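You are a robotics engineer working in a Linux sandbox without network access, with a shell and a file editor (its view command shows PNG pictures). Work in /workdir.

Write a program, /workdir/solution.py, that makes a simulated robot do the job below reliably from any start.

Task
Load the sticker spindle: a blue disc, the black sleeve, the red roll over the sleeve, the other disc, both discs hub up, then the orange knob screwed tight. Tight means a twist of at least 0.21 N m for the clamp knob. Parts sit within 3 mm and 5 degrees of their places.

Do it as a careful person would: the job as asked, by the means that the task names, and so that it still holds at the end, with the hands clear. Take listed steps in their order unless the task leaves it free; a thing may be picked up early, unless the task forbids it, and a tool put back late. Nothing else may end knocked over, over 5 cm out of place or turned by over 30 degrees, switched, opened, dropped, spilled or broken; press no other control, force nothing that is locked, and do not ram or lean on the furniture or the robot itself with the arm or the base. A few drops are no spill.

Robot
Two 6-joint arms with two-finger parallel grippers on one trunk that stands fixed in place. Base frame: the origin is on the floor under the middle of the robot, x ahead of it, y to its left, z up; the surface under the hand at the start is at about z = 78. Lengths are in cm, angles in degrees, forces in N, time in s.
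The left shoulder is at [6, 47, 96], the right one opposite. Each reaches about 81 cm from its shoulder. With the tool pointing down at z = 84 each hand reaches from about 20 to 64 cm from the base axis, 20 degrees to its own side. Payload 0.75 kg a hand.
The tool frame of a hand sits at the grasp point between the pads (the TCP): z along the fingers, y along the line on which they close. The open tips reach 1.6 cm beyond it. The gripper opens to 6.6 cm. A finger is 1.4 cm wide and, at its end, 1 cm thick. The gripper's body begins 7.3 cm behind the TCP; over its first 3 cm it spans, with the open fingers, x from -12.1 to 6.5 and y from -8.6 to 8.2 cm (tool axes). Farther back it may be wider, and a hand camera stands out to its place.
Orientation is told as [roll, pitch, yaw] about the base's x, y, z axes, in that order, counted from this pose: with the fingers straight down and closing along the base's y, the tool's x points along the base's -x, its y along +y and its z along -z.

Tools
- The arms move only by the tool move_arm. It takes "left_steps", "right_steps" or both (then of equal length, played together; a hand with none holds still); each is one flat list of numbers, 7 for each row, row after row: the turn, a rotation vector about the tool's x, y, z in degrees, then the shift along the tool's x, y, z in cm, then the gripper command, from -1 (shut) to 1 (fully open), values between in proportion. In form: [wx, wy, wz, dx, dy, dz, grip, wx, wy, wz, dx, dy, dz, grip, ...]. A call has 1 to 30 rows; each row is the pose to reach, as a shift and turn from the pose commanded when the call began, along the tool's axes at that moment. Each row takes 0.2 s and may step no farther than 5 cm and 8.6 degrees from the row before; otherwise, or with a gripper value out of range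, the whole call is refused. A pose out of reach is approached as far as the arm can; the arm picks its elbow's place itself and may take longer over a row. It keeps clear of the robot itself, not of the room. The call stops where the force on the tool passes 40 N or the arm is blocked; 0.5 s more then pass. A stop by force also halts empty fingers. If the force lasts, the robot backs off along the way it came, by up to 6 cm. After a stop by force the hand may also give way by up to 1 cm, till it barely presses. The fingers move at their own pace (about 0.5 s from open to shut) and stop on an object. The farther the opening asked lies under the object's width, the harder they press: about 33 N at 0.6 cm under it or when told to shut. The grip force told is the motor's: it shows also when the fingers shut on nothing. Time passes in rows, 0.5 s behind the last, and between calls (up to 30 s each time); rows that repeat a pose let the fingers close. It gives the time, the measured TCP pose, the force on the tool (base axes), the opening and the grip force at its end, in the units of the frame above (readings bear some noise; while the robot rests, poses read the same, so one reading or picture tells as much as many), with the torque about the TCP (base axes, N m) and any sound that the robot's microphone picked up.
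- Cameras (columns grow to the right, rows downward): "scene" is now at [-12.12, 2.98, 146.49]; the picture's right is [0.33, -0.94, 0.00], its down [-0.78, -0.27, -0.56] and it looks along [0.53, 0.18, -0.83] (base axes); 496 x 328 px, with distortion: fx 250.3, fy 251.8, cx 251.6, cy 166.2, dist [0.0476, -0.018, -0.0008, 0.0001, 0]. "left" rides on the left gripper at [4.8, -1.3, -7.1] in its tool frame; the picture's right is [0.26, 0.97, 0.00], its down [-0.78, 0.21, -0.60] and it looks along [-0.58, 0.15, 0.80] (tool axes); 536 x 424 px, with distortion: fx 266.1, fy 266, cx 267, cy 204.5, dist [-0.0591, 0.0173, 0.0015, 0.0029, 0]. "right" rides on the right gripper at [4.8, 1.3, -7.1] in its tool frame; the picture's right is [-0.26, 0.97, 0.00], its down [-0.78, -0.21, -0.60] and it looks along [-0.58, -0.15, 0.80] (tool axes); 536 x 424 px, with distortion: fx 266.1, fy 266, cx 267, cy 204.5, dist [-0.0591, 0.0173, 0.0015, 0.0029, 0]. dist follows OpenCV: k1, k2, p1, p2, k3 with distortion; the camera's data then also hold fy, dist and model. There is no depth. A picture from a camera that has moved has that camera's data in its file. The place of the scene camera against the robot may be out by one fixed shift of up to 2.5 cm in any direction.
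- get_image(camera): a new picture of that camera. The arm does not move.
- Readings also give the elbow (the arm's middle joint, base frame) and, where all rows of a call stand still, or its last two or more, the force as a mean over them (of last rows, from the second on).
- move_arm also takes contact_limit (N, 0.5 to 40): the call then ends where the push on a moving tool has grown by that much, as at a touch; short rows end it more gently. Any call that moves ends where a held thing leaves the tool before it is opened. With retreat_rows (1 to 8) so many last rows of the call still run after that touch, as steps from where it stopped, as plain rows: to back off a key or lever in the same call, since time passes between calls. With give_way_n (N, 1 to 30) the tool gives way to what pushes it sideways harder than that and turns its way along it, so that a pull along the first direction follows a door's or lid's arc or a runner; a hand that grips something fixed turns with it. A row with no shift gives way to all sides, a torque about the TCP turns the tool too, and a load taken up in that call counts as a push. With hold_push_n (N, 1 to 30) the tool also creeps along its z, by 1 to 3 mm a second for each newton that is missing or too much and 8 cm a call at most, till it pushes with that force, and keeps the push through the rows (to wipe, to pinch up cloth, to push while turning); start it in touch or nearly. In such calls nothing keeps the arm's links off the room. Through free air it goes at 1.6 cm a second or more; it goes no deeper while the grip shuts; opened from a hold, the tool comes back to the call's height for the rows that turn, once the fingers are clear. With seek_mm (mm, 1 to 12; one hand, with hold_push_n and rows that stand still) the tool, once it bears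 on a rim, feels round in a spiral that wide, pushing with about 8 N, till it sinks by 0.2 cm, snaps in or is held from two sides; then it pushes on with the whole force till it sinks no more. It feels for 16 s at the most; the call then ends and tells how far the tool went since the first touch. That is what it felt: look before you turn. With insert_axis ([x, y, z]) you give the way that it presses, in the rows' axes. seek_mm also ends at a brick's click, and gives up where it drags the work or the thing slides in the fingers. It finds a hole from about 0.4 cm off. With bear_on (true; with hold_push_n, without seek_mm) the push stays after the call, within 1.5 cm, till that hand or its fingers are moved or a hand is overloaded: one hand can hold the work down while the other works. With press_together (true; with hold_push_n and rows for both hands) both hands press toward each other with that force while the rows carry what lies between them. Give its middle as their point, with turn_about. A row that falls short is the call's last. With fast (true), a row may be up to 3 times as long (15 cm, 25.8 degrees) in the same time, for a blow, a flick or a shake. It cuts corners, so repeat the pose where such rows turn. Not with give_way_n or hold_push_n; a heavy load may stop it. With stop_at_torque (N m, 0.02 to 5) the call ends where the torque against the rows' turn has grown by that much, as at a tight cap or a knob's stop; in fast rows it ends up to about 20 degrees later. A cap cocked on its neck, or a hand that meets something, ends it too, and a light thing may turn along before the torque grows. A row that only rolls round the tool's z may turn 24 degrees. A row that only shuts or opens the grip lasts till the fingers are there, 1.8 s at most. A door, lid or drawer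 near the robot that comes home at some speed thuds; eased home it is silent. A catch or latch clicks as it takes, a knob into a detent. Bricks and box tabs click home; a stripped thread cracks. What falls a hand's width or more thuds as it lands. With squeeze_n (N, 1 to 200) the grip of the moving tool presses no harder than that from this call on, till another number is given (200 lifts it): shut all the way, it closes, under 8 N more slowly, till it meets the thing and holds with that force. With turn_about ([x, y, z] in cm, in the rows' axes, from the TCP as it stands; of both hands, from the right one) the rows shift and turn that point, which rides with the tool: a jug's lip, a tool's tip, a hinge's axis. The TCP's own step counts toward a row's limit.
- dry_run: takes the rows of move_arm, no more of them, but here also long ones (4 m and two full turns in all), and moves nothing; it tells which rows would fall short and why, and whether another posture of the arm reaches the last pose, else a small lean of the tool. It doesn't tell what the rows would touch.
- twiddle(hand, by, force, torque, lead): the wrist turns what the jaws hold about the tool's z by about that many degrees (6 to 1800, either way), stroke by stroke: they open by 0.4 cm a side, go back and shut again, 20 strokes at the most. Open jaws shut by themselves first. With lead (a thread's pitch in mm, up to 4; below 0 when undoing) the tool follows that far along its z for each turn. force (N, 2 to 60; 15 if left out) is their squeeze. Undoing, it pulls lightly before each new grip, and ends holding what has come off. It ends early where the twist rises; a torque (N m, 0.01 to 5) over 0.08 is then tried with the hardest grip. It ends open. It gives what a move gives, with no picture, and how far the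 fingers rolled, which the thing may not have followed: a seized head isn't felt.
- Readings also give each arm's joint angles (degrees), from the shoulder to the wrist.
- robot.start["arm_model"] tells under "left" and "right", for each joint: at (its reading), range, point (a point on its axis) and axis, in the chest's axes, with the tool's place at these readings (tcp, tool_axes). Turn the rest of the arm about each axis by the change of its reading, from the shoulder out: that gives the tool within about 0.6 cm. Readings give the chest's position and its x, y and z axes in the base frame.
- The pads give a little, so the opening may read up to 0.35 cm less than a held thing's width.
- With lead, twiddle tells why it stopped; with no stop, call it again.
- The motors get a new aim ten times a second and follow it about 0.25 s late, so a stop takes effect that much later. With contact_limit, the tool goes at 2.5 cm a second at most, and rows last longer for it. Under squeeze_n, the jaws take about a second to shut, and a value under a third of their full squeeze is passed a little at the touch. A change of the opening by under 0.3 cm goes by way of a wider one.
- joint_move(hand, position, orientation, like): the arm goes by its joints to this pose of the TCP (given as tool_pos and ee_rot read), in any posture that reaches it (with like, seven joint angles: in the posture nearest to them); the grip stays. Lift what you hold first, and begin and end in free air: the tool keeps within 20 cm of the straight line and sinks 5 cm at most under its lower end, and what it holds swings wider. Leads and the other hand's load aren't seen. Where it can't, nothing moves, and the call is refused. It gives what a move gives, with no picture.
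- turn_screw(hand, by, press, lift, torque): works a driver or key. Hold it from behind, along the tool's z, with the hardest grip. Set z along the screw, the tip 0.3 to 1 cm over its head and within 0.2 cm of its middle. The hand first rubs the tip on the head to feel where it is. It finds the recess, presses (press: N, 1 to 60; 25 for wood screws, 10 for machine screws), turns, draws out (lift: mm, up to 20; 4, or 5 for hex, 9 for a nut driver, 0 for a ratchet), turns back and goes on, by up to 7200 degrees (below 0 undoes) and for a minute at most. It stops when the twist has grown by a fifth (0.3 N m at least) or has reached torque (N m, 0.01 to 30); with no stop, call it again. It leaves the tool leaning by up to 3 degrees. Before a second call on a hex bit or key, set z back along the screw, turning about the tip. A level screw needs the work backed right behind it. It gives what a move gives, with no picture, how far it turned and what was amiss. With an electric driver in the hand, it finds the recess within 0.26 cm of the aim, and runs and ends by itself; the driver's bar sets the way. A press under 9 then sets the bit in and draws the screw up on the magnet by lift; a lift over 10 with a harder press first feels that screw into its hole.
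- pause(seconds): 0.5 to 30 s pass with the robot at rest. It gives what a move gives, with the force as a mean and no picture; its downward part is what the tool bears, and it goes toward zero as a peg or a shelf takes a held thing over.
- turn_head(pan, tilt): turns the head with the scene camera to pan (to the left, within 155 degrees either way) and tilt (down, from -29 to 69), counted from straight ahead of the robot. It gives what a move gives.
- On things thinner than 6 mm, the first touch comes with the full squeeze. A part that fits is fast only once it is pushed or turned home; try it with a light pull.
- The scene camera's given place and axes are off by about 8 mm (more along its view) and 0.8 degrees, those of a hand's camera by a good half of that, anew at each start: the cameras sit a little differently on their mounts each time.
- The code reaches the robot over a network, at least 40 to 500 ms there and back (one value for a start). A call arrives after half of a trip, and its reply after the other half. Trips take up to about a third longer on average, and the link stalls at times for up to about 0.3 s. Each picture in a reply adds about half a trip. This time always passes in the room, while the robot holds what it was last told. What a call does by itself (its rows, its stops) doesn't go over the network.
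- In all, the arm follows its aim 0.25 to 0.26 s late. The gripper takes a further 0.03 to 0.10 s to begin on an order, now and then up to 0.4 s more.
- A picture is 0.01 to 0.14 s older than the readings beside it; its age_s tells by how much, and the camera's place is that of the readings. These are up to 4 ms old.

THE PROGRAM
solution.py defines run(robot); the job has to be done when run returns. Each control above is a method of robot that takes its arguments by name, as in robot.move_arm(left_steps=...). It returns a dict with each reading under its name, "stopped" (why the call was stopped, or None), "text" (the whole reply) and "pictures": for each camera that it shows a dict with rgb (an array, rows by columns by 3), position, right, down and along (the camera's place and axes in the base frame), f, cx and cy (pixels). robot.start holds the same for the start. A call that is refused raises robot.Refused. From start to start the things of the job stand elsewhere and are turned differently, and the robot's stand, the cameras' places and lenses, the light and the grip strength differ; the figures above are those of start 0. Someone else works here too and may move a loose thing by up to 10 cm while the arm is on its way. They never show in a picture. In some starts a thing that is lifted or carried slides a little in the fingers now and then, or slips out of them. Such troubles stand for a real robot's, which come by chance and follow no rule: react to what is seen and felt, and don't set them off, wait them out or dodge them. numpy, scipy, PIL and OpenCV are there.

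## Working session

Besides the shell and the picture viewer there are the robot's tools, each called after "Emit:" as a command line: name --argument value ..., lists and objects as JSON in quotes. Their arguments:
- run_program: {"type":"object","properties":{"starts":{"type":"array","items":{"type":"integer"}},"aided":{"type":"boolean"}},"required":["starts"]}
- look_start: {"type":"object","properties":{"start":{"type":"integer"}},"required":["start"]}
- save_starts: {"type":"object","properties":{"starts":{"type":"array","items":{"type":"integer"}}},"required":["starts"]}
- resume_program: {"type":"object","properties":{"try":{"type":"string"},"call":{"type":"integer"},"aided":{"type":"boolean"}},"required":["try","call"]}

Start 0 reads:
time_s: 0.0
left_tool_pos: [31.27, 16.67, 107.45]
left_ee_rot: [0.5, 0.5, 0.0]
left_wrist_force: [-0.3, -0.3, -0.7]
left_ft_torque: [-0.02, 0.0, 0.0]
left_finger_gap: 6.61
left_grasp_force: 0.0
left_joint angles: [50.2, 7.5, 0.0, 77.9, 0.1, 95.4, 50.1]
left_elbow: [12.36, 39.69, 124.88]
right_tool_pos: [33.88, -10.24, 104.18]
right_ee_rot: [-0.6, 0.5, 0.1]
right_wrist_force: [-0.5, -0.2, 0.3]
right_ft_torque: [-0.05, -0.01, 0.0]
right_finger_gap: 6.61
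right_grasp_force: 0.1
right_joint angles: [52.8, 21.4, 0.0, 64.0, 0.0, 95.3, 52.7]
right_elbow: [16.13, -33.94, 121.61]
chest position: [-0.0, 0.01, 96.0]
chest axes: [[1.0, 0.0, 0.0], [0.0, 1.0, 0.0], [0.0, 0.0, 1.0]]
head pan, tilt: [19.1, 56.0]
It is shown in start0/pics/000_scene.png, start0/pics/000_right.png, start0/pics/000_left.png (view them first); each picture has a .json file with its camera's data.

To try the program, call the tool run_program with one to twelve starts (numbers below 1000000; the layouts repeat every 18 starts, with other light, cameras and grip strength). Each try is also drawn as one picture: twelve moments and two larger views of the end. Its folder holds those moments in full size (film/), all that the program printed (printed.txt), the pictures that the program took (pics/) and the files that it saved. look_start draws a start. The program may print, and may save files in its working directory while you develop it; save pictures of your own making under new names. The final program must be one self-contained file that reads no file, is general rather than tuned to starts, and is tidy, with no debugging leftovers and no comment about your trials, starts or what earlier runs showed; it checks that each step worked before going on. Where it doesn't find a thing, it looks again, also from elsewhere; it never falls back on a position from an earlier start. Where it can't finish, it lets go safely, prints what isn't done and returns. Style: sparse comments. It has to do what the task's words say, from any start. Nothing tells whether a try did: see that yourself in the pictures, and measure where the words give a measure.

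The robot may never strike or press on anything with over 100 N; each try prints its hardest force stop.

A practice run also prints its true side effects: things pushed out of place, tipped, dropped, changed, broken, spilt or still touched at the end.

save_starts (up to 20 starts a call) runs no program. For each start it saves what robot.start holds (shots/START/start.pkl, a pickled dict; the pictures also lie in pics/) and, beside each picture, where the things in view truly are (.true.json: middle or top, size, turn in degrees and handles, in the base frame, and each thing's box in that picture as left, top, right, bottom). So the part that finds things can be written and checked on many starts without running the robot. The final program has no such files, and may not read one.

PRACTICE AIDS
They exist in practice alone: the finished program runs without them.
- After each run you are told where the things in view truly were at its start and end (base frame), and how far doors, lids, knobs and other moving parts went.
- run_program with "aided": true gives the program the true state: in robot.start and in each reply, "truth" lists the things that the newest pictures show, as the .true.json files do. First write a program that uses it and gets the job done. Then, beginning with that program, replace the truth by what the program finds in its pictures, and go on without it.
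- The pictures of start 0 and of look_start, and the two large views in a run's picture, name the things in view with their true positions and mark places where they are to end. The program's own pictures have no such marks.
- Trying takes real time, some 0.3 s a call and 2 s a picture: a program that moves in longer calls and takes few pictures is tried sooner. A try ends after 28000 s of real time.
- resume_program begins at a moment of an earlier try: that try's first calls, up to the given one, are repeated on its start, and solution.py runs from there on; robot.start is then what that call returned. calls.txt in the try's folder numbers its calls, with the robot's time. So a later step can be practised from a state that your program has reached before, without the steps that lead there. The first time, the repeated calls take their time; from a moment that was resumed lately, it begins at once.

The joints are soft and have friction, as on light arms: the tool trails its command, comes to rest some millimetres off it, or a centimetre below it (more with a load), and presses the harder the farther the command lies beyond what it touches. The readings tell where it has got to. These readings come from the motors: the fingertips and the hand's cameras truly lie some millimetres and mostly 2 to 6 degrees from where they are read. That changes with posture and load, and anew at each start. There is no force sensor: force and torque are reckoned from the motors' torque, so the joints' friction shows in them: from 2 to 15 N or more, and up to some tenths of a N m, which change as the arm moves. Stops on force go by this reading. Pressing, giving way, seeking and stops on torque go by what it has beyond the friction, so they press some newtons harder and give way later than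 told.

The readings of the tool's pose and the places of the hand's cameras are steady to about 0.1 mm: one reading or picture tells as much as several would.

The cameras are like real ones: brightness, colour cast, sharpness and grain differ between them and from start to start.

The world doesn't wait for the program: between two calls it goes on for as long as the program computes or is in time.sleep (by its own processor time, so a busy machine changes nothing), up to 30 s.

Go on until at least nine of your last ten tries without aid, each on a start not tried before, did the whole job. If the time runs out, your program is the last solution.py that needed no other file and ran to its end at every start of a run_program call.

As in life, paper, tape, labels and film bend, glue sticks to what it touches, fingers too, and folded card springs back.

```bash
cd /workdir; ls -laR . | head -50; cat start0/pics/*.json; nproc; python3 -c "import cv2, scipy, numpy; print(cv2.__version__, scipy.__version__, numpy.__version__)"
```

```text
.:
total 16
drwxr-xr-x  4 agent agent 4096 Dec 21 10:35 .
drwxr-xr-x 22 root  root  4096 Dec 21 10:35 ..
drwxr-xr-x  2 agent agent 4096 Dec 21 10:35 pics
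drwxr-xr-x  3 agent agent 4096 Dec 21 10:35 start0

./pics:
total 8
drwxr-xr-x 2 agent agent 4096 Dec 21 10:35 .
drwxr-xr-x 4 agent agent 4096 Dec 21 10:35 ..

./start0:
total 12
drwxr-xr-x 3 agent agent 4096 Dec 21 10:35 .
drwxr-xr-x 4 agent agent 4096 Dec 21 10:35 ..
drwxr-xr-x 2 agent agent 4096 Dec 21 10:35 pics

./start0/pics:
total 804
drwxr-xr-x 2 agent agent   4096 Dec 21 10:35 .
drwxr-xr-x 3 agent agent   4096 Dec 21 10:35 ..
-rw-r--r-- 1 agent agent    272 Jan  1  1970 000_left.json
-rw-r--r-- 1 agent agent 289963 Jan  1  1970 000_left.png
-rw-r--r-- 1 agent agent    276 Jan  1  1970 000_right.json
-rw-r--r-- 1 agent agent 274610 Jan  1  1970 000_right.png
-rw-r--r-- 1 agent agent    274 Jan  1  1970 000_scene.json
-rw-r--r-- 1 agent agent 230823 Jan  1  1970 000_scene.png
{"position": [26.55, 15.43, 114.61], "right": [-0.257, 0.9664, 0.0103], "down": [0.7815, 0.2016, 0.5904], "along": [0.5685, 0.1598, -0.807], "f": 266.1, "cx": 267.0, "cy": 204.5, "fy": 266.0, "dist": [-0.0591, 0.0173, 0.0015, 0.0029, 0], "model": "radial", "age_s": 0.046}{"position": [29.12, -8.87, 111.31], "right": [0.2534, 0.9673, -0.0122], "down": [0.7818, -0.1974, 0.5915], "along": [0.5698, -0.1593, -0.8062], "f": 266.1, "cx": 267.0, "cy": 204.5, "fy": 266.0, "dist": [-0.0591, 0.0173, 0.0015, 0.0029, 0], "model": "radial", "age_s": 0.024}{"position": [-12.12, 2.98, 146.49], "right": [0.3279, -0.9447, 0.0], "down": [-0.7834, -0.2719, -0.5588], "along": [0.5279, 0.1832, -0.8293], "f": 250.3, "cx": 251.6, "cy": 166.2, "fy": 251.8, "dist": [0.0476, -0.018, -0.0008, 0.0001, 0], "model": "radial", "age_s": 0.035}2
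4.12.0 1.16.1 2.3.5
```

View /workdir/start0/pics/000_scene.png

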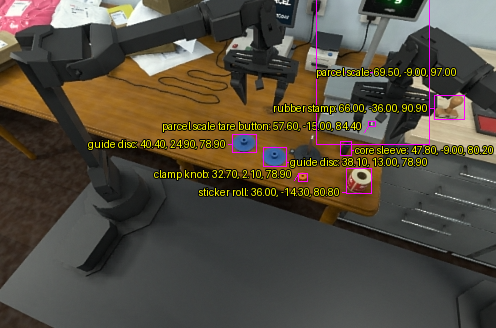

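View /workdir/start0/pics/000_right.png

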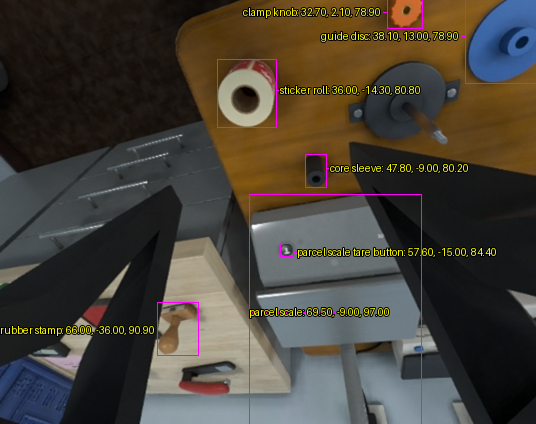

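View /workdir/start0/pics/000_left.png

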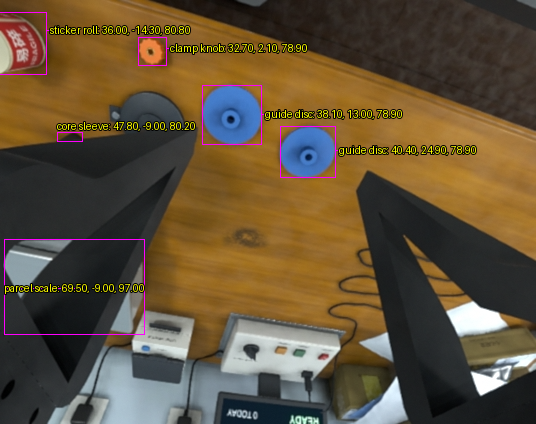

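Emit:
save_starts --starts '[0,1,2,3,4,5,6,7,8,9,10,11,12,13,14,15,16,17]'

```text
shots/0: start.pkl, pics/000_scene.true.json, pics/000_right.true.json, pics/000_left.true.json
shots/1: start.pkl, pics/000_scene.true.json, pics/000_right.true.json, pics/000_left.true.json
shots/2: start.pkl, pics/000_scene.true.json, pics/000_right.true.json, pics/000_left.true.json
shots/3: start.pkl, pics/000_scene.true.json, pics/000_right.true.json, pics/000_left.true.json
shots/4: start.pkl, pics/000_scene.true.json, pics/000_right.true.json, pics/000_left.true.json
shots/5: start.pkl, pics/000_scene.true.json, pics/000_right.true.json, pics/000_left.true.json
shots/6: start.pkl, pics/000_scene.true.json, pics/000_right.true.json, pics/000_left.true.json
shots/7: start.pkl, pics/000_scene.true.json, pics/000_right.true.json, pics/000_left.true.json
shots/8: start.pkl, pics/000_scene.true.json, pics/000_right.true.json, pics/000_left.true.json
shots/9: start.pkl, pics/000_scene.true.json, pics/000_right.true.json, pics/000_left.true.json
shots/10: start.pkl, pics/000_scene.true.json, pics/000_right.true.json, pics/000_left.true.json
shots/11: start.pkl, pics/000_scene.true.json, pics/000_right.true.json, pics/000_left.true.json
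shots/12: start.pkl, pics/000_scene.true.json, pics/000_right.true.json, pics/000_left.true.json
shots/13: start.pkl, pics/000_scene.true.json, pics/000_right.true.json, pics/000_left.true.json
shots/14: start.pkl, pics/000_scene.true.json, pics/000_right.true.json, pics/000_left.true.json
shots/15: start.pkl, pics/000_scene.true.json, pics/000_right.true.json, pics/000_left.true.json
shots/16: start.pkl, pics/000_scene.true.json, pics/000_right.true.json, pics/000_left.true.json
shots/17: start.pkl, pics/000_scene.true.json, pics/000_right.true.json, pics/000_left.true.json
```

Emit:
look_start --start 1

```text
time_s: 0.0
left_tool_pos: [28.4, 6.03, 104.19]
left_ee_rot: [0.6, 0.4, -0.1]
left_wrist_force: [-0.1, -0.2, 0.6]
left_ft_torque: [0.06, -0.01, 0.01]
left_finger_gap: 6.61
left_grasp_force: 0.0
left_joint angles: [61.3, 22.7, 0.0, 61.9, 0.1, 96.1, 61.2]
left_elbow: [14.5, 32.4, 121.42]
right_tool_pos: [36.34, -20.75, 104.33]
right_ee_rot: [-0.5, 0.4, 0.0]
right_wrist_force: [-1.0, 0.2, -0.1]
right_ft_torque: [0.05, -0.01, 0.01]
right_finger_gap: 6.61
right_grasp_force: 0.1
right_joint angles: [40.9, 8.6, 0.0, 82.3, -0.1, 89.8, 40.8]
right_elbow: [13.78, -40.0, 124.93]
chest position: [0.01, 0.0, 96.01]
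chest axes: [[1.0, -0.0002, 0.0], [0.0002, 1.0, 0.0], [0.0, 0.0, 1.0]]
head pan, tilt: [-13.7, 60.0]
pictures: runs/002_start1/pics/000_scene.png, runs/002_start1/pics/000_right.png, runs/002_start1/pics/000_left.png
```

```bash
cd /workdir; ls -R shots/0; for c in scene right left; do cat shots/0/pics/000_$c.true.json; echo; done; python3 -c "
import pickle
d=pickle.load(open('shots/0/start.pkl','rb'))
for k,v in d.items():
    if k=='pictures':
        for c,p in v.items(): print(c,{a:(b if a!='rgb' else b.shape) for a,b in p.items()})
    else: print(k,repr(v))
"
```

```text
shots/0:
pics
start.pkl

shots/0/pics:
000_left.json
000_left.png
000_left.true.json
000_right.json
000_right.png
000_right.true.json
000_scene.json
000_scene.png
000_scene.true.json
{"time_s": 0.0, "things": [{"name": "guide disc", "centre": [40.4, 24.9, 78.9], "size": [8.0, 8.0, 1.8], "yaw": -178.0, "tilt": 0, "foot_top_z": [78.0, 79.8], "box": [232, 134, 256, 152]}, {"name": "core sleeve", "centre": [47.8, -9.0, 80.2], "size": [2.4, 2.4, 4.4], "yaw": 129.0, "tilt": 0, "foot_top_z": [78.0, 82.4], "box": [340, 141, 351, 155]}, {"name": "sticker roll", "centre": [36.0, -14.3, 80.8], "size": [5.6, 5.6, 5.6], "yaw": 6.0, "tilt": 0, "foot_top_z": [78.0, 83.6], "box": [346, 168, 371, 193]}, {"name": "guide disc", "centre": [38.1, 13.0, 78.9], "size": [8.0, 8.0, 1.8], "yaw": -90.0, "tilt": 0, "foot_top_z": [78.0, 79.8], "box": [263, 147, 286, 166]}, {"name": "clamp knob", "centre": [32.7, 2.1, 78.9], "size": [2.8, 2.8, 1.8], "yaw": 161.0, "tilt": 0, "foot_top_z": [78.0, 79.8], "box": [298, 173, 307, 181]}, {"name": "parcel scale tare button", "centre": [57.6, -15.0, 84.4], "handles": [[57.6, -15.0, 84.6]], "moves": "slides", "axis": [0.51, 0.0, -0.86], "now": -0.0, "shut_open": [0.0, 0.2], "box": [368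, 121, 375, 126]}, {"name": "parcel scale", "centre": [69.5, -9.0, 97.0], "size": [24.0, 31.0, 38.0], "yaw": -90.0, "tilt": 0, "foot_top_z": [78.0, 116.0], "box": [316, -2, 429, 144]}, {"name": "rubber stamp", "centre": [66.0, -36.0, 90.9], "size": [6.2, 3.2, 7.8], "yaw": -80.0, "tilt": 0, "foot_top_z": [87.0, 94.8], "handles": [[66.0, -36.0, 93.1]], "box": [434, 95, 464, 119]}]}
{"time_s": 0.0, "things": [{"name": "guide disc", "centre": [40.4, 24.9, 78.9], "size": [8.0, 8.0, 1.8], "yaw": -178.0, "tilt": 0, "foot_top_z": [78.0, 79.8]}, {"name": "core sleeve", "centre": [47.8, -9.0, 80.2], "size": [2.4, 2.4, 4.4], "yaw": 129.0, "tilt": 0, "foot_top_z": [78.0, 82.4], "box": [305, 154, 326, 187]}, {"name": "sticker roll", "centre": [36.0, -14.3, 80.8], "size": [5.6, 5.6, 5.6], "yaw": 6.0, "tilt": 0, "foot_top_z": [78.0, 83.6], "box": [217, 59, 276, 127]}, {"name": "guide disc", "centre": [38.1, 13.0, 78.9], "size": [8.0, 8.0, 1.8], "yaw": -90.0, "tilt": 0, "foot_top_z": [78.0, 79.8], "box": [465, -10, 552, 83]}, {"name": "clamp knob", "centre": [32.7, 2.1, 78.9], "size": [2.8, 2.8, 1.8], "yaw": 161.0, "tilt": 0, "foot_top_z": [78.0, 79.8], "box": [387, -9, 422, 28]}, {"name": "parcel scale tare button", "centre": [57.6, -15.0, 84.4], "handles": [[57.6, -15.0, 84.6]], "moves": "slides", "axis": [0.51, 0.0, -0.86], "now": -0.0, "shut_open": [0.0, 0.2], "box": [280, 243, 293, 256]}, {"name": "parcel scale", "centre": [69.5, -9.0, 97.0], "size": [24.0, 31.0, 38.0], "yaw": -90.0, "tilt": 0, "foot_top_z": [78.0, 116.0], "box": [249, 194, 421, 430]}, {"name": "rubber stamp", "centre": [66.0, -36.0, 90.9], "size": [6.2, 3.2, 7.8], "yaw": -80.0, "tilt": 0, "foot_top_z": [87.0, 94.8], "handles": [[66.0, -36.0, 93.1]], "box": [157, 302, 198, 355]}]}
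{"time_s": 0.0, "things": [{"name": "guide disc", "centre": [40.4, 24.9, 78.9], "size": [8.0, 8.0, 1.8], "yaw": -178.0, "tilt": 0, "foot_top_z": [78.0, 79.8], "box": [280, 126, 335, 177]}, {"name": "core sleeve", "centre": [47.8, -9.0, 80.2], "size": [2.4, 2.4, 4.4], "yaw": 129.0, "tilt": 0, "foot_top_z": [78.0, 82.4], "box": [57, 132, 82, 141]}, {"name": "sticker roll", "centre": [36.0, -14.3, 80.8], "size": [5.6, 5.6, 5.6], "yaw": 6.0, "tilt": 0, "foot_top_z": [78.0, 83.6], "box": [-11, 12, 46, 74]}, {"name": "guide disc", "centre": [38.1, 13.0, 78.9], "size": [8.0, 8.0, 1.8], "yaw": -90.0, "tilt": 0, "foot_top_z": [78.0, 79.8], "box": [202, 85, 261, 144]}, {"name": "clamp knob", "centre": [32.7, 2.1, 78.9], "size": [2.8, 2.8, 1.8], "yaw": 161.0, "tilt": 0, "foot_top_z": [78.0, 79.8], "box": [138, 37, 166, 65]}, {"name": "parcel scale tare button", "centre": [57.6, -15.0, 84.4], "handles": [[57.6, -15.0, 84.6]], "moves": "slides", "axis": [0.51, 0.0, -0.86], "now": -0.0, "shut_open": [0.0, 0.2]}, {"name": "parcel scale", "centre": [69.5, -9.0, 97.0], "size": [24.0, 31.0, 38.0], "yaw": -90.0, "tilt": 0, "foot_top_z": [78.0, 116.0], "box": [4, 239, 144, 334]}, {"name": "rubber stamp", "centre": [66.0, -36.0, 90.9], "size": [6.2, 3.2, 7.8], "yaw": -80.0, "tilt": 0, "foot_top_z": [87.0, 94.8], "handles": [[66.0, -36.0, 93.1]]}]}
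stopped None
text 'time_s: 0.0\nleft_tool_pos: [31.27, 16.67, 107.45]\nleft_ee_rot: [0.5, 0.5, 0.0]\nleft_wrist_force: [-0.3, -0.3, -0.7]\nleft_ft_torque: [-0.02, 0.0, 0.0]\nleft_finger_gap: 6.61\nleft_grasp_force: 0.0\nleft_joint angles: [50.2, 7.5, 0.0, 77.9, 0.1, 95.4, 50.1]\nleft_elbow: [12.36, 39.69, 124.88]\nright_tool_pos: [33.88, -10.24, 104.18]\nright_ee_rot: [-0.6, 0.5, 0.1]\nright_wrist_force: [-0.5, -0.2, 0.3]\nright_ft_torque: [-0.05, -0.01, 0.0]\nright_finger_gap: 6.61\nright_grasp_force: 0.1\nright_joint angles: [52.8, 21.4, 0.0, 64.0, 0.0, 95.3, 52.7]\nright_elbow: [16.13, -33.94, 121.61]\nchest position: [-0.0, 0.01, 96.0]\nchest axes: [[1.0, 0.0, 0.0], [0.0, 1.0, 0.0], [0.0, 0.0, 1.0]]\nhead pan, tilt: [19.1, 56.0]'
time_s 0.0
left_tool_pos [31.27, 16.67, 107.45]
left_ee_rot [0.5, 0.5, 0.0]
left_wrist_force [-0.3, -0.3, -0.7]
left_ft_torque [-0.02, 0.0, 0.0]
left_finger_gap 6.61
left_grasp_force 0.0
left_joint angles [50.2, 7.5, 0.0, 77.9, 0.1, 95.4, 50.1]
left_elbow [12.36, 39.69, 124.88]
right_tool_pos [33.88, -10.24, 104.18]
right_ee_rot [-0.6, 0.5, 0.1]
right_wrist_force [-0.5, -0.2, 0.3]
right_ft_torque [-0.05, -0.01, 0.0]
right_finger_gap 6.61
right_grasp_force 0.1
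right_joint angles [52.8, 21.4, 0.0, 64.0, 0.0, 95.3, 52.7]
right_elbow [16.13, -33.94, 121.61]
chest position [-0.0, 0.01, 96.0]
chest axes [[1.0, 0.0, 0.0], [0.0, 1.0, 0.0], [0.0, 0.0, 1.0]]
head pan, tilt [19.1, 56.0]
scene {'position': array([-12.12,   2.98, 146.49]), 'right': array([ 0.3279, -0.9447,  0.    ]), 'down': array([-0.7834, -0.2719, -0.5588]), 'along': array([ 0.5279,  0.1832, -0.8293]), 'f': 250.3, 'cx': 251.6, 'cy': 166.2, 'fy': 251.8, 'dist': array([ 0.0476, -0.018 , -0.0008,  0.0001,  0.    ]), 'model': 'radial', 'age_s': 0.035, 'rgb': (328, 496, 3)}
right {'position': array([ 29.12,  -8.87, 111.31]), 'right': array([ 0.2534,  0.9673, -0.0122]), 'down': array([ 0.7818, -0.1974,  0.5915]), 'along': array([ 0.5698, -0.1593, -0.8062]), 'f': 266.1, 'cx': 267.0, 'cy': 204.5, 'fy': 266.0, 'dist': array([-0.0591,  0.0173,  0.0015,  0.0029,  0.    ]), 'model': 'radial', 'age_s': 0.024, 'rgb': (424, 536, 3)}
left {'position': array([ 26.55,  15.43, 114.61]), 'right': array([-0.257 ,  0.9664,  0.0103]), 'down': array([0.7815, 0.2016, 0.5904]), 'along': array([ 0.5685,  0.1598, -0.807 ]), 'f': 266.1, 'cx': 267.0, 'cy': 204.5, 'fy': 266.0, 'dist': array([-0.0591,  0.0173,  0.0015,  0.0029,  0.    ]), 'model': 'radial', 'age_s': 0.046, 'rgb': (424, 536, 3)}
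arm_model {'left': {'at': [50.15, 7.47, 0.0, 77.86, 0.13, 95.37, 50.13], 'range': [[-175.0, 175.0], [-104.0, 70.0], [0.0, 0.0], [2.0, 178.0], [-175.0, 175.0], [-105.0, 126.0], [-175.0, 175.0]], 'point': [[6.0, 47.0, -4.8], [6.0, 47.0, 0.0], [6.0, 47.0, 0.0], [12.28, 39.47, 28.97], [25.05, 24.17, 30.6], [31.44, 16.51, 31.41], [31.34, 16.6, 20.94]], 'axis': [[0.0, 0.0, -1.0], [0.7678, 0.6407, 0.0], [0.0, 0.0, 0.0], [0.7678, 0.6407, 0.0], [-0.6386, 0.7652, -0.0813], [0.7679, 0.6406, -0.0022], [0.0096, -0.0081, 0.9999]], 'slides': [False, False, False, False, False, False, False], 'tcp': [31.26, 16.68, 11.44], 'tool_axes': [[-1.0, -0.0002, 0.0088], [-0.0001, 1.0, 0.0081], [-0.0088, 0.0081, -0.9999]]}, 'right': {'at': [52.82, 21.4, 0.0, 64.02, 0.05, 95.34, 52.67], 'range': [[-175.0, 175.0], [-104.0, 70.0], [0.0, 0.0], [2.0, 178.0], [-175.0, 175.0], [-105.0, 126.0], [-175.0, 175.0]], 'point': [[6.0, -47.0, -4.81], [6.0, -47.0, 0.0], [6.0, -47.0, 0.0], [15.97, -33.86, 25.76], [28.01, -17.97, 27.35], [34.04, -10.03, 28.15], [33.95, -10.14, 17.68]], 'axis': [[0.0, 0.0, 1.0], [-0.7968, 0.6043, 0.0], [0.0, 0.0, 0.0], [-0.7968, 0.6043, 0.0], [0.6024, 0.7942, 0.0798], [-0.7968, 0.6042, 0.0008], [-0.0087, -0.0101, -0.9999]], 'slides': [False, False, False, False, False, False, False], 'tcp': [33.87, -10.23, 8.18], 'tool_axes': [[-1.0, -0.0019, 0.0079], [-0.002, 0.9999, -0.0101], [-0.0079, -0.0101, -0.9999]]}}
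```

```bash
cd /workdir; mkdir -p dev; cat > dev/mont.py <<'E'
import pickle,numpy as np,cv2
for g in range(3):
    rows=[]
    for s in range(g*6,g*6+6):
        d=pickle.load(open(f'shots/{s}/start.pkl','rb'))
        im=d['pictures']['scene']['rgb'].copy()
        cv2.putText(im,str(s),(5,20),0,0.7,(255,255,0),2)
        rows.append(im)
    m=np.vstack([np.hstack(rows[:3]),np.hstack(rows[3:])])
    cv2.imwrite(f'dev/m{g}.png',m[...,::-1])
E
python3 dev/mont.py
python3 - <<'E'
import json
for s in range(18):
    T={}
    for c in ['scene','left','right']:
        t=json.load(open(f'/workdir/shots/{s}/pics/000_{c}.true.json'))
        L=t if isinstance(t,list) else t.get('things',t)
        for o in L:
            T[(o['name'],tuple(o.get('middle',o.get('top'))))]=1
    print(s,[(k[0][:12],k[1]) for k in sorted(T)])
E
```

```text
Traceback (most recent call last):
  File "<stdin>", line 8, in <module>
TypeError: 'NoneType' object is not iterable
```

```bash
cd /workdir; python3 - <<'E'
import json,pickle
for s in range(18):
    T={}
    for c in ['scene','left','right']:
        t=json.load(open(f'/workdir/shots/{s}/pics/000_{c}.true.json'))
        for o in t['things']:
            T[(o['name'],tuple(o['centre']))]=o.get('size')
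    d=pickle.load(open(f'shots/{s}/start.pkl','rb'))
    print(s,d['left_tool_pos'],d['right_tool_pos'],d['head pan, tilt'], d['chest position'])
    for k in sorted(T): print('    ',k,T[k])
E
```

```text
0 [31.27, 16.67, 107.45] [33.88, -10.24, 104.18] [19.1, 56.0] [-0.0, 0.01, 96.0]
     ('clamp knob', (32.7, 2.1, 78.9)) [2.8, 2.8, 1.8]
     ('core sleeve', (47.8, -9.0, 80.2)) [2.4, 2.4, 4.4]
     ('guide disc', (38.1, 13.0, 78.9)) [8.0, 8.0, 1.8]
     ('guide disc', (40.4, 24.9, 78.9)) [8.0, 8.0, 1.8]
     ('parcel scale', (69.5, -9.0, 97.0)) [24.0, 31.0, 38.0]
     ('parcel scale tare button', (57.6, -15.0, 84.4)) None
     ('rubber stamp', (66.0, -36.0, 90.9)) [6.2, 3.2, 7.8]
     ('sticker roll', (36.0, -14.3, 80.8)) [5.6, 5.6, 5.6]
1 [28.4, 6.03, 104.19] [36.34, -20.75, 104.33] [-13.7, 60.0] [0.01, 0.0, 96.01]
     ('clamp knob', (34.3, -10.1, 78.9)) [2.8, 2.8, 1.8]
     ('core sleeve', (32.6, -15.4, 80.2)) [2.4, 2.4, 4.4]
     ('guide disc', (38.3, 13.4, 78.9)) [8.0, 8.0, 1.8]
     ('guide disc', (51.5, 8.5, 78.9)) [8.0, 8.0, 1.8]
     ('parcel scale', (69.5, -19.0, 97.0)) [24.0, 31.0, 38.0]
     ('parcel scale tare button', (57.6, -25.0, 84.4)) None
     ('rubber stamp', (66.0, -46.0, 90.9)) [6.2, 3.2, 7.8]
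     ('sticker roll', (47.1, -24.5, 80.8)) [5.6, 5.6, 5.6]
2 [29.8, 19.19, 109.66] [34.26, -9.08, 104.23] [1.2, 50.9] [-0.0, 0.01, 96.0]
     ('clamp knob', (39.3, 3.4, 78.9)) [2.8, 2.8, 1.8]
     ('core sleeve', (52.5, 16.6, 80.2)) [2.4, 2.4, 4.4]
     ('guide disc', (37.2, 18.2, 78.9)) [8.0, 8.0, 1.8]
     ('guide disc', (54.5, 26.9, 78.9)) [8.0, 8.0, 1.8]
     ('parcel scale tare button', (62.6, -10.0, 84.4)) None
     ('sticker roll', (42.9, -6.5, 80.8)) [5.6, 5.6, 5.6]
3 [31.56, 16.09, 104.34] [33.18, -12.37, 104.2] [-0.3, 55.4] [0.0, 0.0, 95.99]
     ('clamp knob', (27.0, -6.6, 78.9)) [2.8, 2.8, 1.8]
     ('core sleeve', (51.3, 7.3, 80.2)) [2.4, 2.4, 4.4]
     ('guide disc', (34.1, 11.9, 78.9)) [8.0, 8.0, 1.8]
     ('guide disc', (46.5, 15.8, 78.9)) [8.0, 8.0, 1.8]
     ('parcel scale', (64.5, -14.0, 97.0)) [24.0, 31.0, 38.0]
     ('parcel scale tare button', (52.6, -20.0, 84.4)) None
     ('rubber stamp', (61.0, -41.0, 90.9)) [6.2, 3.2, 7.8]
     ('sticker roll', (35.0, -16.0, 80.8)) [5.6, 5.6, 5.6]
4 [31.99, 15.29, 106.78] [26.91, -10.84, 110.04] [16.1, 52.8] [-0.02, 0.01, 95.99]
     ('clamp knob', (48.6, 4.7, 78.9)) [2.8, 2.8, 1.8]
     ('core sleeve', (37.1, -13.0, 80.2)) [2.4, 2.4, 4.4]
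     ('guide disc', (39.8, 24.5, 78.9)) [8.0, 8.0, 1.8]
     ('guide disc', (40.1, 12.5, 78.9)) [8.0, 8.0, 1.8]
     ('parcel scale tare button', (52.6, -20.0, 84.4)) None
     ('sticker roll', (28.3, -16.2, 80.8)) [5.6, 5.6, 5.6]
5 [28.91, 2.21, 104.14] [28.6, -20.96, 112.83] [-14.6, 58.0] [-0.01, -0.01, 95.99]
     ('clamp knob', (45.5, -13.4, 78.9)) [2.8, 2.8, 1.8]
     ('core sleeve', (44.4, -27.2, 80.2)) [2.4, 2.4, 4.4]
     ('guide disc', (26.7, -9.3, 78.9)) [8.0, 8.0, 1.8]
     ('guide disc', (32.2, 15.1, 78.9)) [8.0, 8.0, 1.8]
     ('parcel scale tare button', (52.6, -30.0, 84.4)) None
     ('sticker roll', (30.3, -24.3, 80.8)) [5.6, 5.6, 5.6]
6 [39.58, 30.7, 108.5] [28.86, -2.89, 104.1] [22.5, 50.3] [-0.0, 0.01, 96.0]
     ('clamp knob', (29.1, 3.4, 78.9)) [2.8, 2.8, 1.8]
     ('core sleeve', (45.5, -7.1, 80.2)) [2.4, 2.4, 4.4]
     ('guide disc', (30.6, 25.7, 78.9)) [8.0, 8.0, 1.8]
     ('guide disc', (44.9, 25.3, 78.9)) [8.0, 8.0, 1.8]
     ('parcel scale', (64.5, 1.0, 97.0)) [24.0, 31.0, 38.0]
     ('parcel scale tare button', (52.6, -5.0, 84.4)) None
     ('rubber stamp', (61.0, -26.0, 90.9)) [6.2, 3.2, 7.8]
     ('sticker roll', (37.4, 0.9, 80.8)) [5.6, 5.6, 5.6]
7 [28.55, 5.47, 104.23] [30.48, -18.09, 109.88] [-1.2, 44.4] [-0.0, 0.0, 96.0]
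     ('clamp knob', (50.2, -9.3, 78.9)) [2.8, 2.8, 1.8]
     ('core sleeve', (34.1, -6.7, 80.2)) [2.4, 2.4, 4.4]
     ('guide disc', (34.9, 5.0, 78.9)) [8.0, 8.0, 1.8]
     ('guide disc', (50.5, 10.1, 78.9)) [8.0, 8.0, 1.8]
     ('parcel scale tare button', (57.6, -25.0, 84.4)) None
     ('sticker roll', (39.0, -24.3, 80.8)) [5.6, 5.6, 5.6]
8 [31.98, 15.21, 104.25] [32.42, -14.21, 104.3] [-7.2, 42.4] [0.02, -0.01, 96.0]
     ('clamp knob', (36.3, -2.9, 78.9)) [2.8, 2.8, 1.8]
     ('core sleeve', (48.6, -3.5, 80.2)) [2.4, 2.4, 4.4]
     ('guide disc', (36.4, 13.2, 78.9)) [8.0, 8.0, 1.8]
     ('guide disc', (49.3, 7.0, 78.9)) [8.0, 8.0, 1.8]
     ('parcel scale', (69.5, -19.0, 97.0)) [24.0, 31.0, 38.0]
     ('parcel scale tare button', (57.6, -25.0, 84.4)) None
     ('sticker roll', (49.4, -20.9, 80.8)) [5.6, 5.6, 5.6]
9 [32.21, 14.83, 104.34] [34.17, -9.33, 104.24] [14.7, 51.9] [-0.0, 0.01, 96.0]
     ('clamp knob', (38.8, -12.9, 78.9)) [2.8, 2.8, 1.8]
     ('core sleeve', (39.9, -2.8, 80.2)) [2.4, 2.4, 4.4]
     ('guide disc', (42.5, 18.4, 78.9)) [8.0, 8.0, 1.8]
     ('guide disc', (56.7, 20.0, 78.9)) [8.0, 8.0, 1.8]
     ('parcel scale tare button', (62.6, -10.0, 84.4)) None
     ('sticker roll', (53.1, -4.8, 80.8)) [5.6, 5.6, 5.6]
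10 [28.37, 6.04, 104.22] [31.61, -16.01, 108.88] [-14.2, 60.7] [-0.01, 0.03, 95.98]
     ('clamp knob', (31.7, -21.3, 78.9)) [2.8, 2.8, 1.8]
     ('core sleeve', (45.3, -8.3, 80.2)) [2.4, 2.4, 4.4]
     ('guide disc', (28.9, -4.4, 78.9)) [8.0, 8.0, 1.8]
     ('guide disc', (34.9, 13.1, 78.9)) [8.0, 8.0, 1.8]
     ('parcel scale', (64.5, -24.0, 97.0)) [24.0, 31.0, 38.0]
     ('parcel scale tare button', (52.6, -30.0, 84.4)) None
     ('sticker roll', (53.3, -5.4, 80.8)) [5.6, 5.6, 5.6]
11 [36.14, 21.08, 104.32] [28.56, -4.95, 104.22] [-2.5, 52.5] [0.0, -0.0, 95.99]
     ('clamp knob', (36.7, -9.8, 78.9)) [2.8, 2.8, 1.8]
     ('core sleeve', (51.2, 11.4, 80.2)) [2.4, 2.4, 4.4]
     ('guide disc', (36.5, 16.4, 78.9)) [8.0, 8.0, 1.8]
     ('guide disc', (43.1, 30.2, 78.9)) [8.0, 8.0, 1.8]
     ('parcel scale tare button', (57.6, -15.0, 84.4)) None
     ('sticker roll', (44.5, -8.3, 80.8)) [5.6, 5.6, 5.6]
12 [31.81, 15.62, 104.31] [32.73, -13.51, 104.27] [11.3, 48.6] [-0.01, 0.01, 96.02]
     ('clamp knob', (46.2, -22.5, 78.9)) [2.8, 2.8, 1.8]
     ('core sleeve', (32.8, 2.7, 80.2)) [2.4, 2.4, 4.4]
     ('guide disc', (38.8, 20.9, 78.9)) [8.0, 8.0, 1.8]
     ('guide disc', (50.5, 13.0, 78.9)) [8.0, 8.0, 1.8]
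     ('parcel scale', (69.5, -14.0, 97.0)) [24.0, 31.0, 38.0]
     ('parcel scale tare button', (57.6, -20.0, 84.4)) None
     ('sticker roll', (38.3, 9.0, 80.8)) [5.6, 5.6, 5.6]
13 [34.52, 23.65, 108.21] [34.04, -9.79, 104.29] [6.3, 53.9] [-0.01, -0.0, 96.0]
     ('clamp knob', (27.3, -5.5, 78.9)) [2.8, 2.8, 1.8]
     ('core sleeve', (30.7, 12.1, 80.2)) [2.4, 2.4, 4.4]
     ('guide disc', (34.3, 21.5, 78.9)) [8.0, 8.0, 1.8]
     ('guide disc', (47.4, 16.7, 78.9)) [8.0, 8.0, 1.8]
     ('parcel scale', (64.5, -9.0, 97.0)) [24.0, 31.0, 38.0]
     ('parcel scale tare button', (52.6, -15.0, 84.4)) None
     ('rubber stamp', (61.0, -36.0, 90.9)) [6.2, 3.2, 7.8]
     ('sticker roll', (34.3, -9.8, 80.8)) [5.6, 5.6, 5.6]
14 [27.84, 31.33, 117.12] [28.71, -4.1, 104.19] [25.0, 38.1] [0.01, -0.0, 95.98]
     ('clamp knob', (56.1, 21.6, 78.9)) [2.8, 2.8, 1.8]
     ('core sleeve', (37.1, 22.9, 80.2)) [2.4, 2.4, 4.4]
     ('guide disc', (46.2, 22.7, 78.9)) [8.0, 8.0, 1.8]
     ('guide disc', (56.1, 35.3, 78.9)) [8.0, 8.0, 1.8]
     ('parcel scale tare button', (62.6, -5.0, 84.4)) None
     ('sticker roll', (53.3, -4.8, 80.8)) [5.6, 5.6, 5.6]
15 [32.84, 13.27, 104.28] [32.44, -14.17, 104.34] [5.6, 59.3] [-0.0, -0.02, 96.02]
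     ('clamp knob', (37.5, -18.8, 78.9)) [2.8, 2.8, 1.8]
     ('core sleeve', (38.2, -13.3, 80.2)) [2.4, 2.4, 4.4]
     ('guide disc', (43.1, 27.8, 78.9)) [8.0, 8.0, 1.8]
     ('guide disc', (46.3, 16.3, 78.9)) [8.0, 8.0, 1.8]
     ('parcel scale', (69.5, -9.0, 97.0)) [24.0, 31.0, 38.0]
     ('parcel scale tare button', (57.6, -15.0, 84.4)) None
     ('rubber stamp', (66.0, -36.0, 90.9)) [6.2, 3.2, 7.8]
     ('sticker roll', (47.9, -11.5, 80.8)) [5.6, 5.6, 5.6]
16 [33.45, 11.66, 104.3] [32.52, -14.1, 106.3] [8.6, 57.5] [0.01, -0.0, 96.01]
     ('clamp knob', (43.8, -7.9, 78.9)) [2.8, 2.8, 1.8]
     ('core sleeve', (28.1, -21.1, 80.2)) [2.4, 2.4, 4.4]
     ('guide disc', (32.7, 8.3, 78.9)) [8.0, 8.0, 1.8]
     ('guide disc', (34.0, 25.0, 78.9)) [8.0, 8.0, 1.8]
     ('parcel scale', (64.5, -14.0, 97.0)) [24.0, 31.0, 38.0]
     ('parcel scale tare button', (52.6, -20.0, 84.4)) None
     ('rubber stamp', (61.0, -41.0, 90.9)) [6.2, 3.2, 7.8]
     ('sticker roll', (38.2, -19.1, 80.8)) [5.6, 5.6, 5.6]
17 [32.3, 33.7, 111.85] [29.02, 0.39, 104.04] [-2.4, 57.6] [0.03, 0.0, 96.02]
     ('clamp knob', (32.2, 3.1, 78.9)) [2.8, 2.8, 1.8]
     ('core sleeve', (36.7, -5.6, 80.2)) [2.4, 2.4, 4.4]
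     ('guide disc', (30.4, 36.0, 78.9)) [8.0, 8.0, 1.8]
     ('guide disc', (43.2, 33.1, 78.9)) [8.0, 8.0, 1.8]
     ('parcel scale', (64.5, 1.0, 97.0)) [24.0, 31.0, 38.0]
     ('parcel scale tare button', (52.6, -5.0, 84.4)) None
     ('rubber stamp', (61.0, -26.0, 90.9)) [6.2, 3.2, 7.8]
     ('sticker roll', (43.5, 1.7, 80.8)) [5.6, 5.6, 5.6]
```

View /workdir/dev/m0.png

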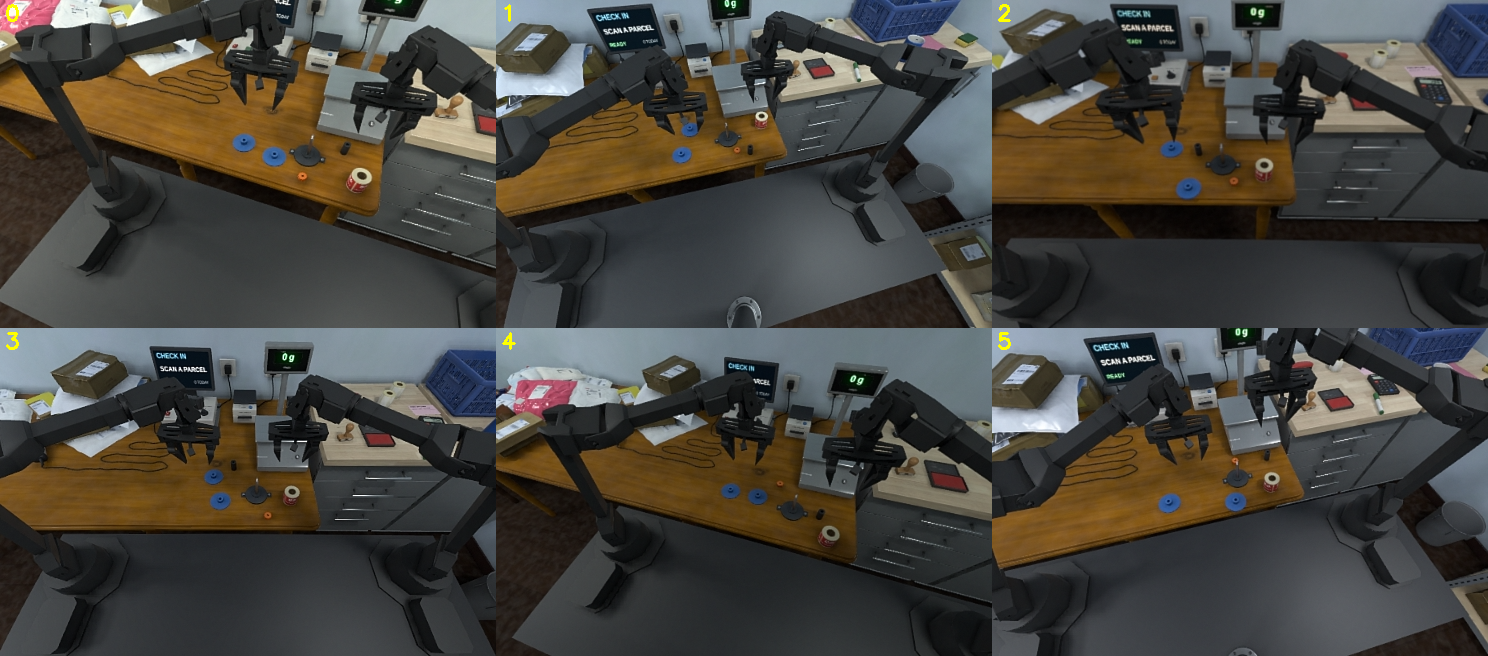

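View /workdir/dev/m1.png

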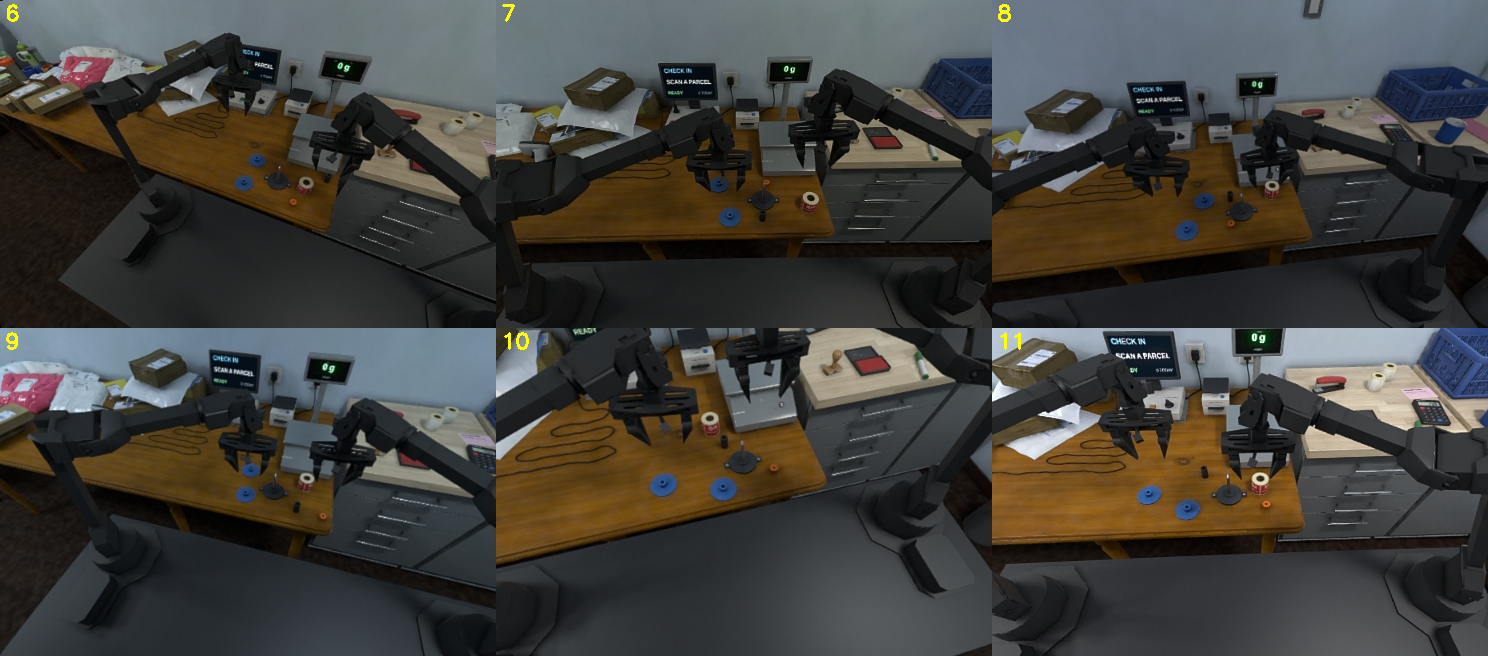

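View /workdir/dev/m2.png

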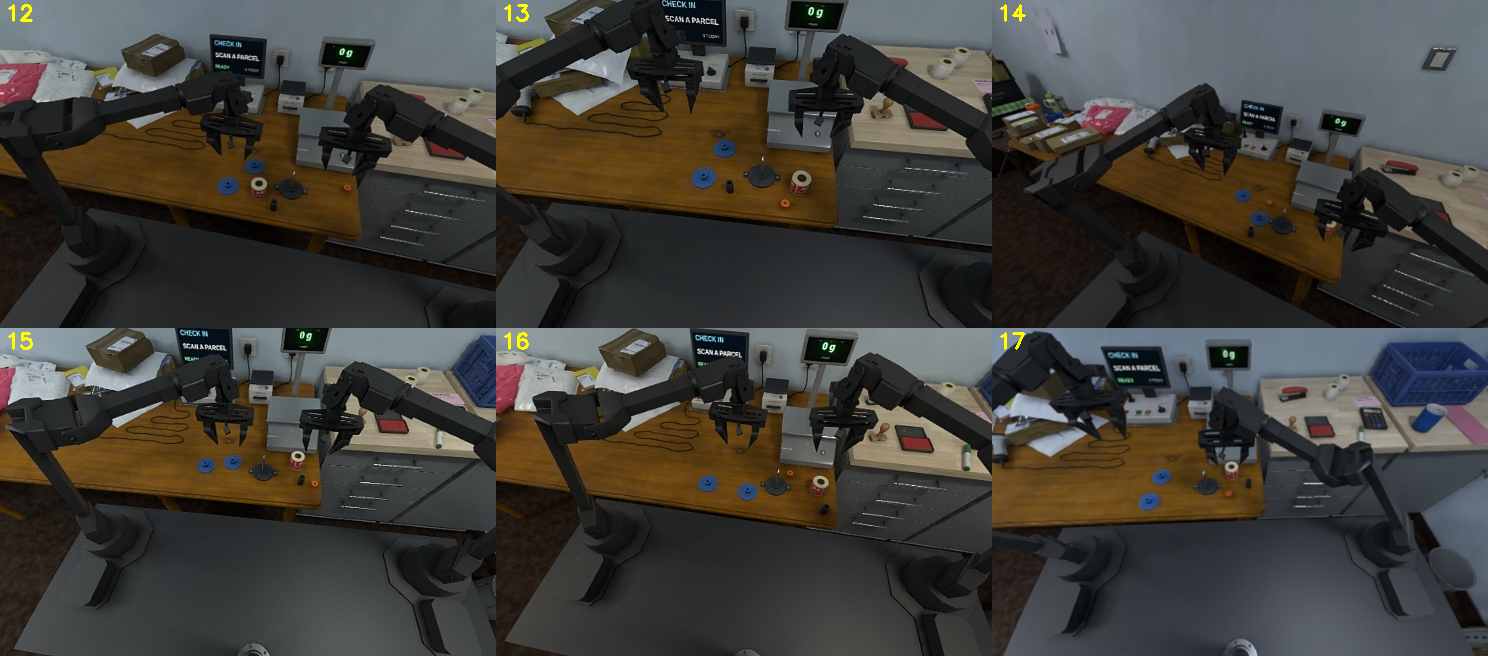

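```bash
cd /workdir; cat > dev/mont2.py <<'E'
import pickle,numpy as np,cv2
for g in range(2):
    rows=[]
    for s in range(g*9,g*9+9):
        d=pickle.load(open(f'shots/{s}/start.pkl','rb'))
        im=np.hstack([d['pictures'][c]['rgb'][:300] for c in ('right','left')]).copy()
        cv2.putText(im,str(s),(5,20),0,0.7,(255,255,0),2)
        rows.append(cv2.resize(im,None,fx=.62,fy=.62,interpolation=cv2.INTER_AREA))
    m=np.vstack([np.hstack(rows[i:i+3]) for i in (0,3,6)])
    cv2.imwrite(f'dev/h{g}.png',m[...,::-1])
d=pickle.load(open(f'shots/0/start.pkl','rb'))
im=d['pictures']['right']['rgb'][:220,200:]
cv2.imwrite('dev/z.png',cv2.resize(im,None,fx=4,fy=4,interpolation=cv2.INTER_CUBIC)[...,::-1])
E
python3 dev/mont2.py
```

```text
(no output)
```

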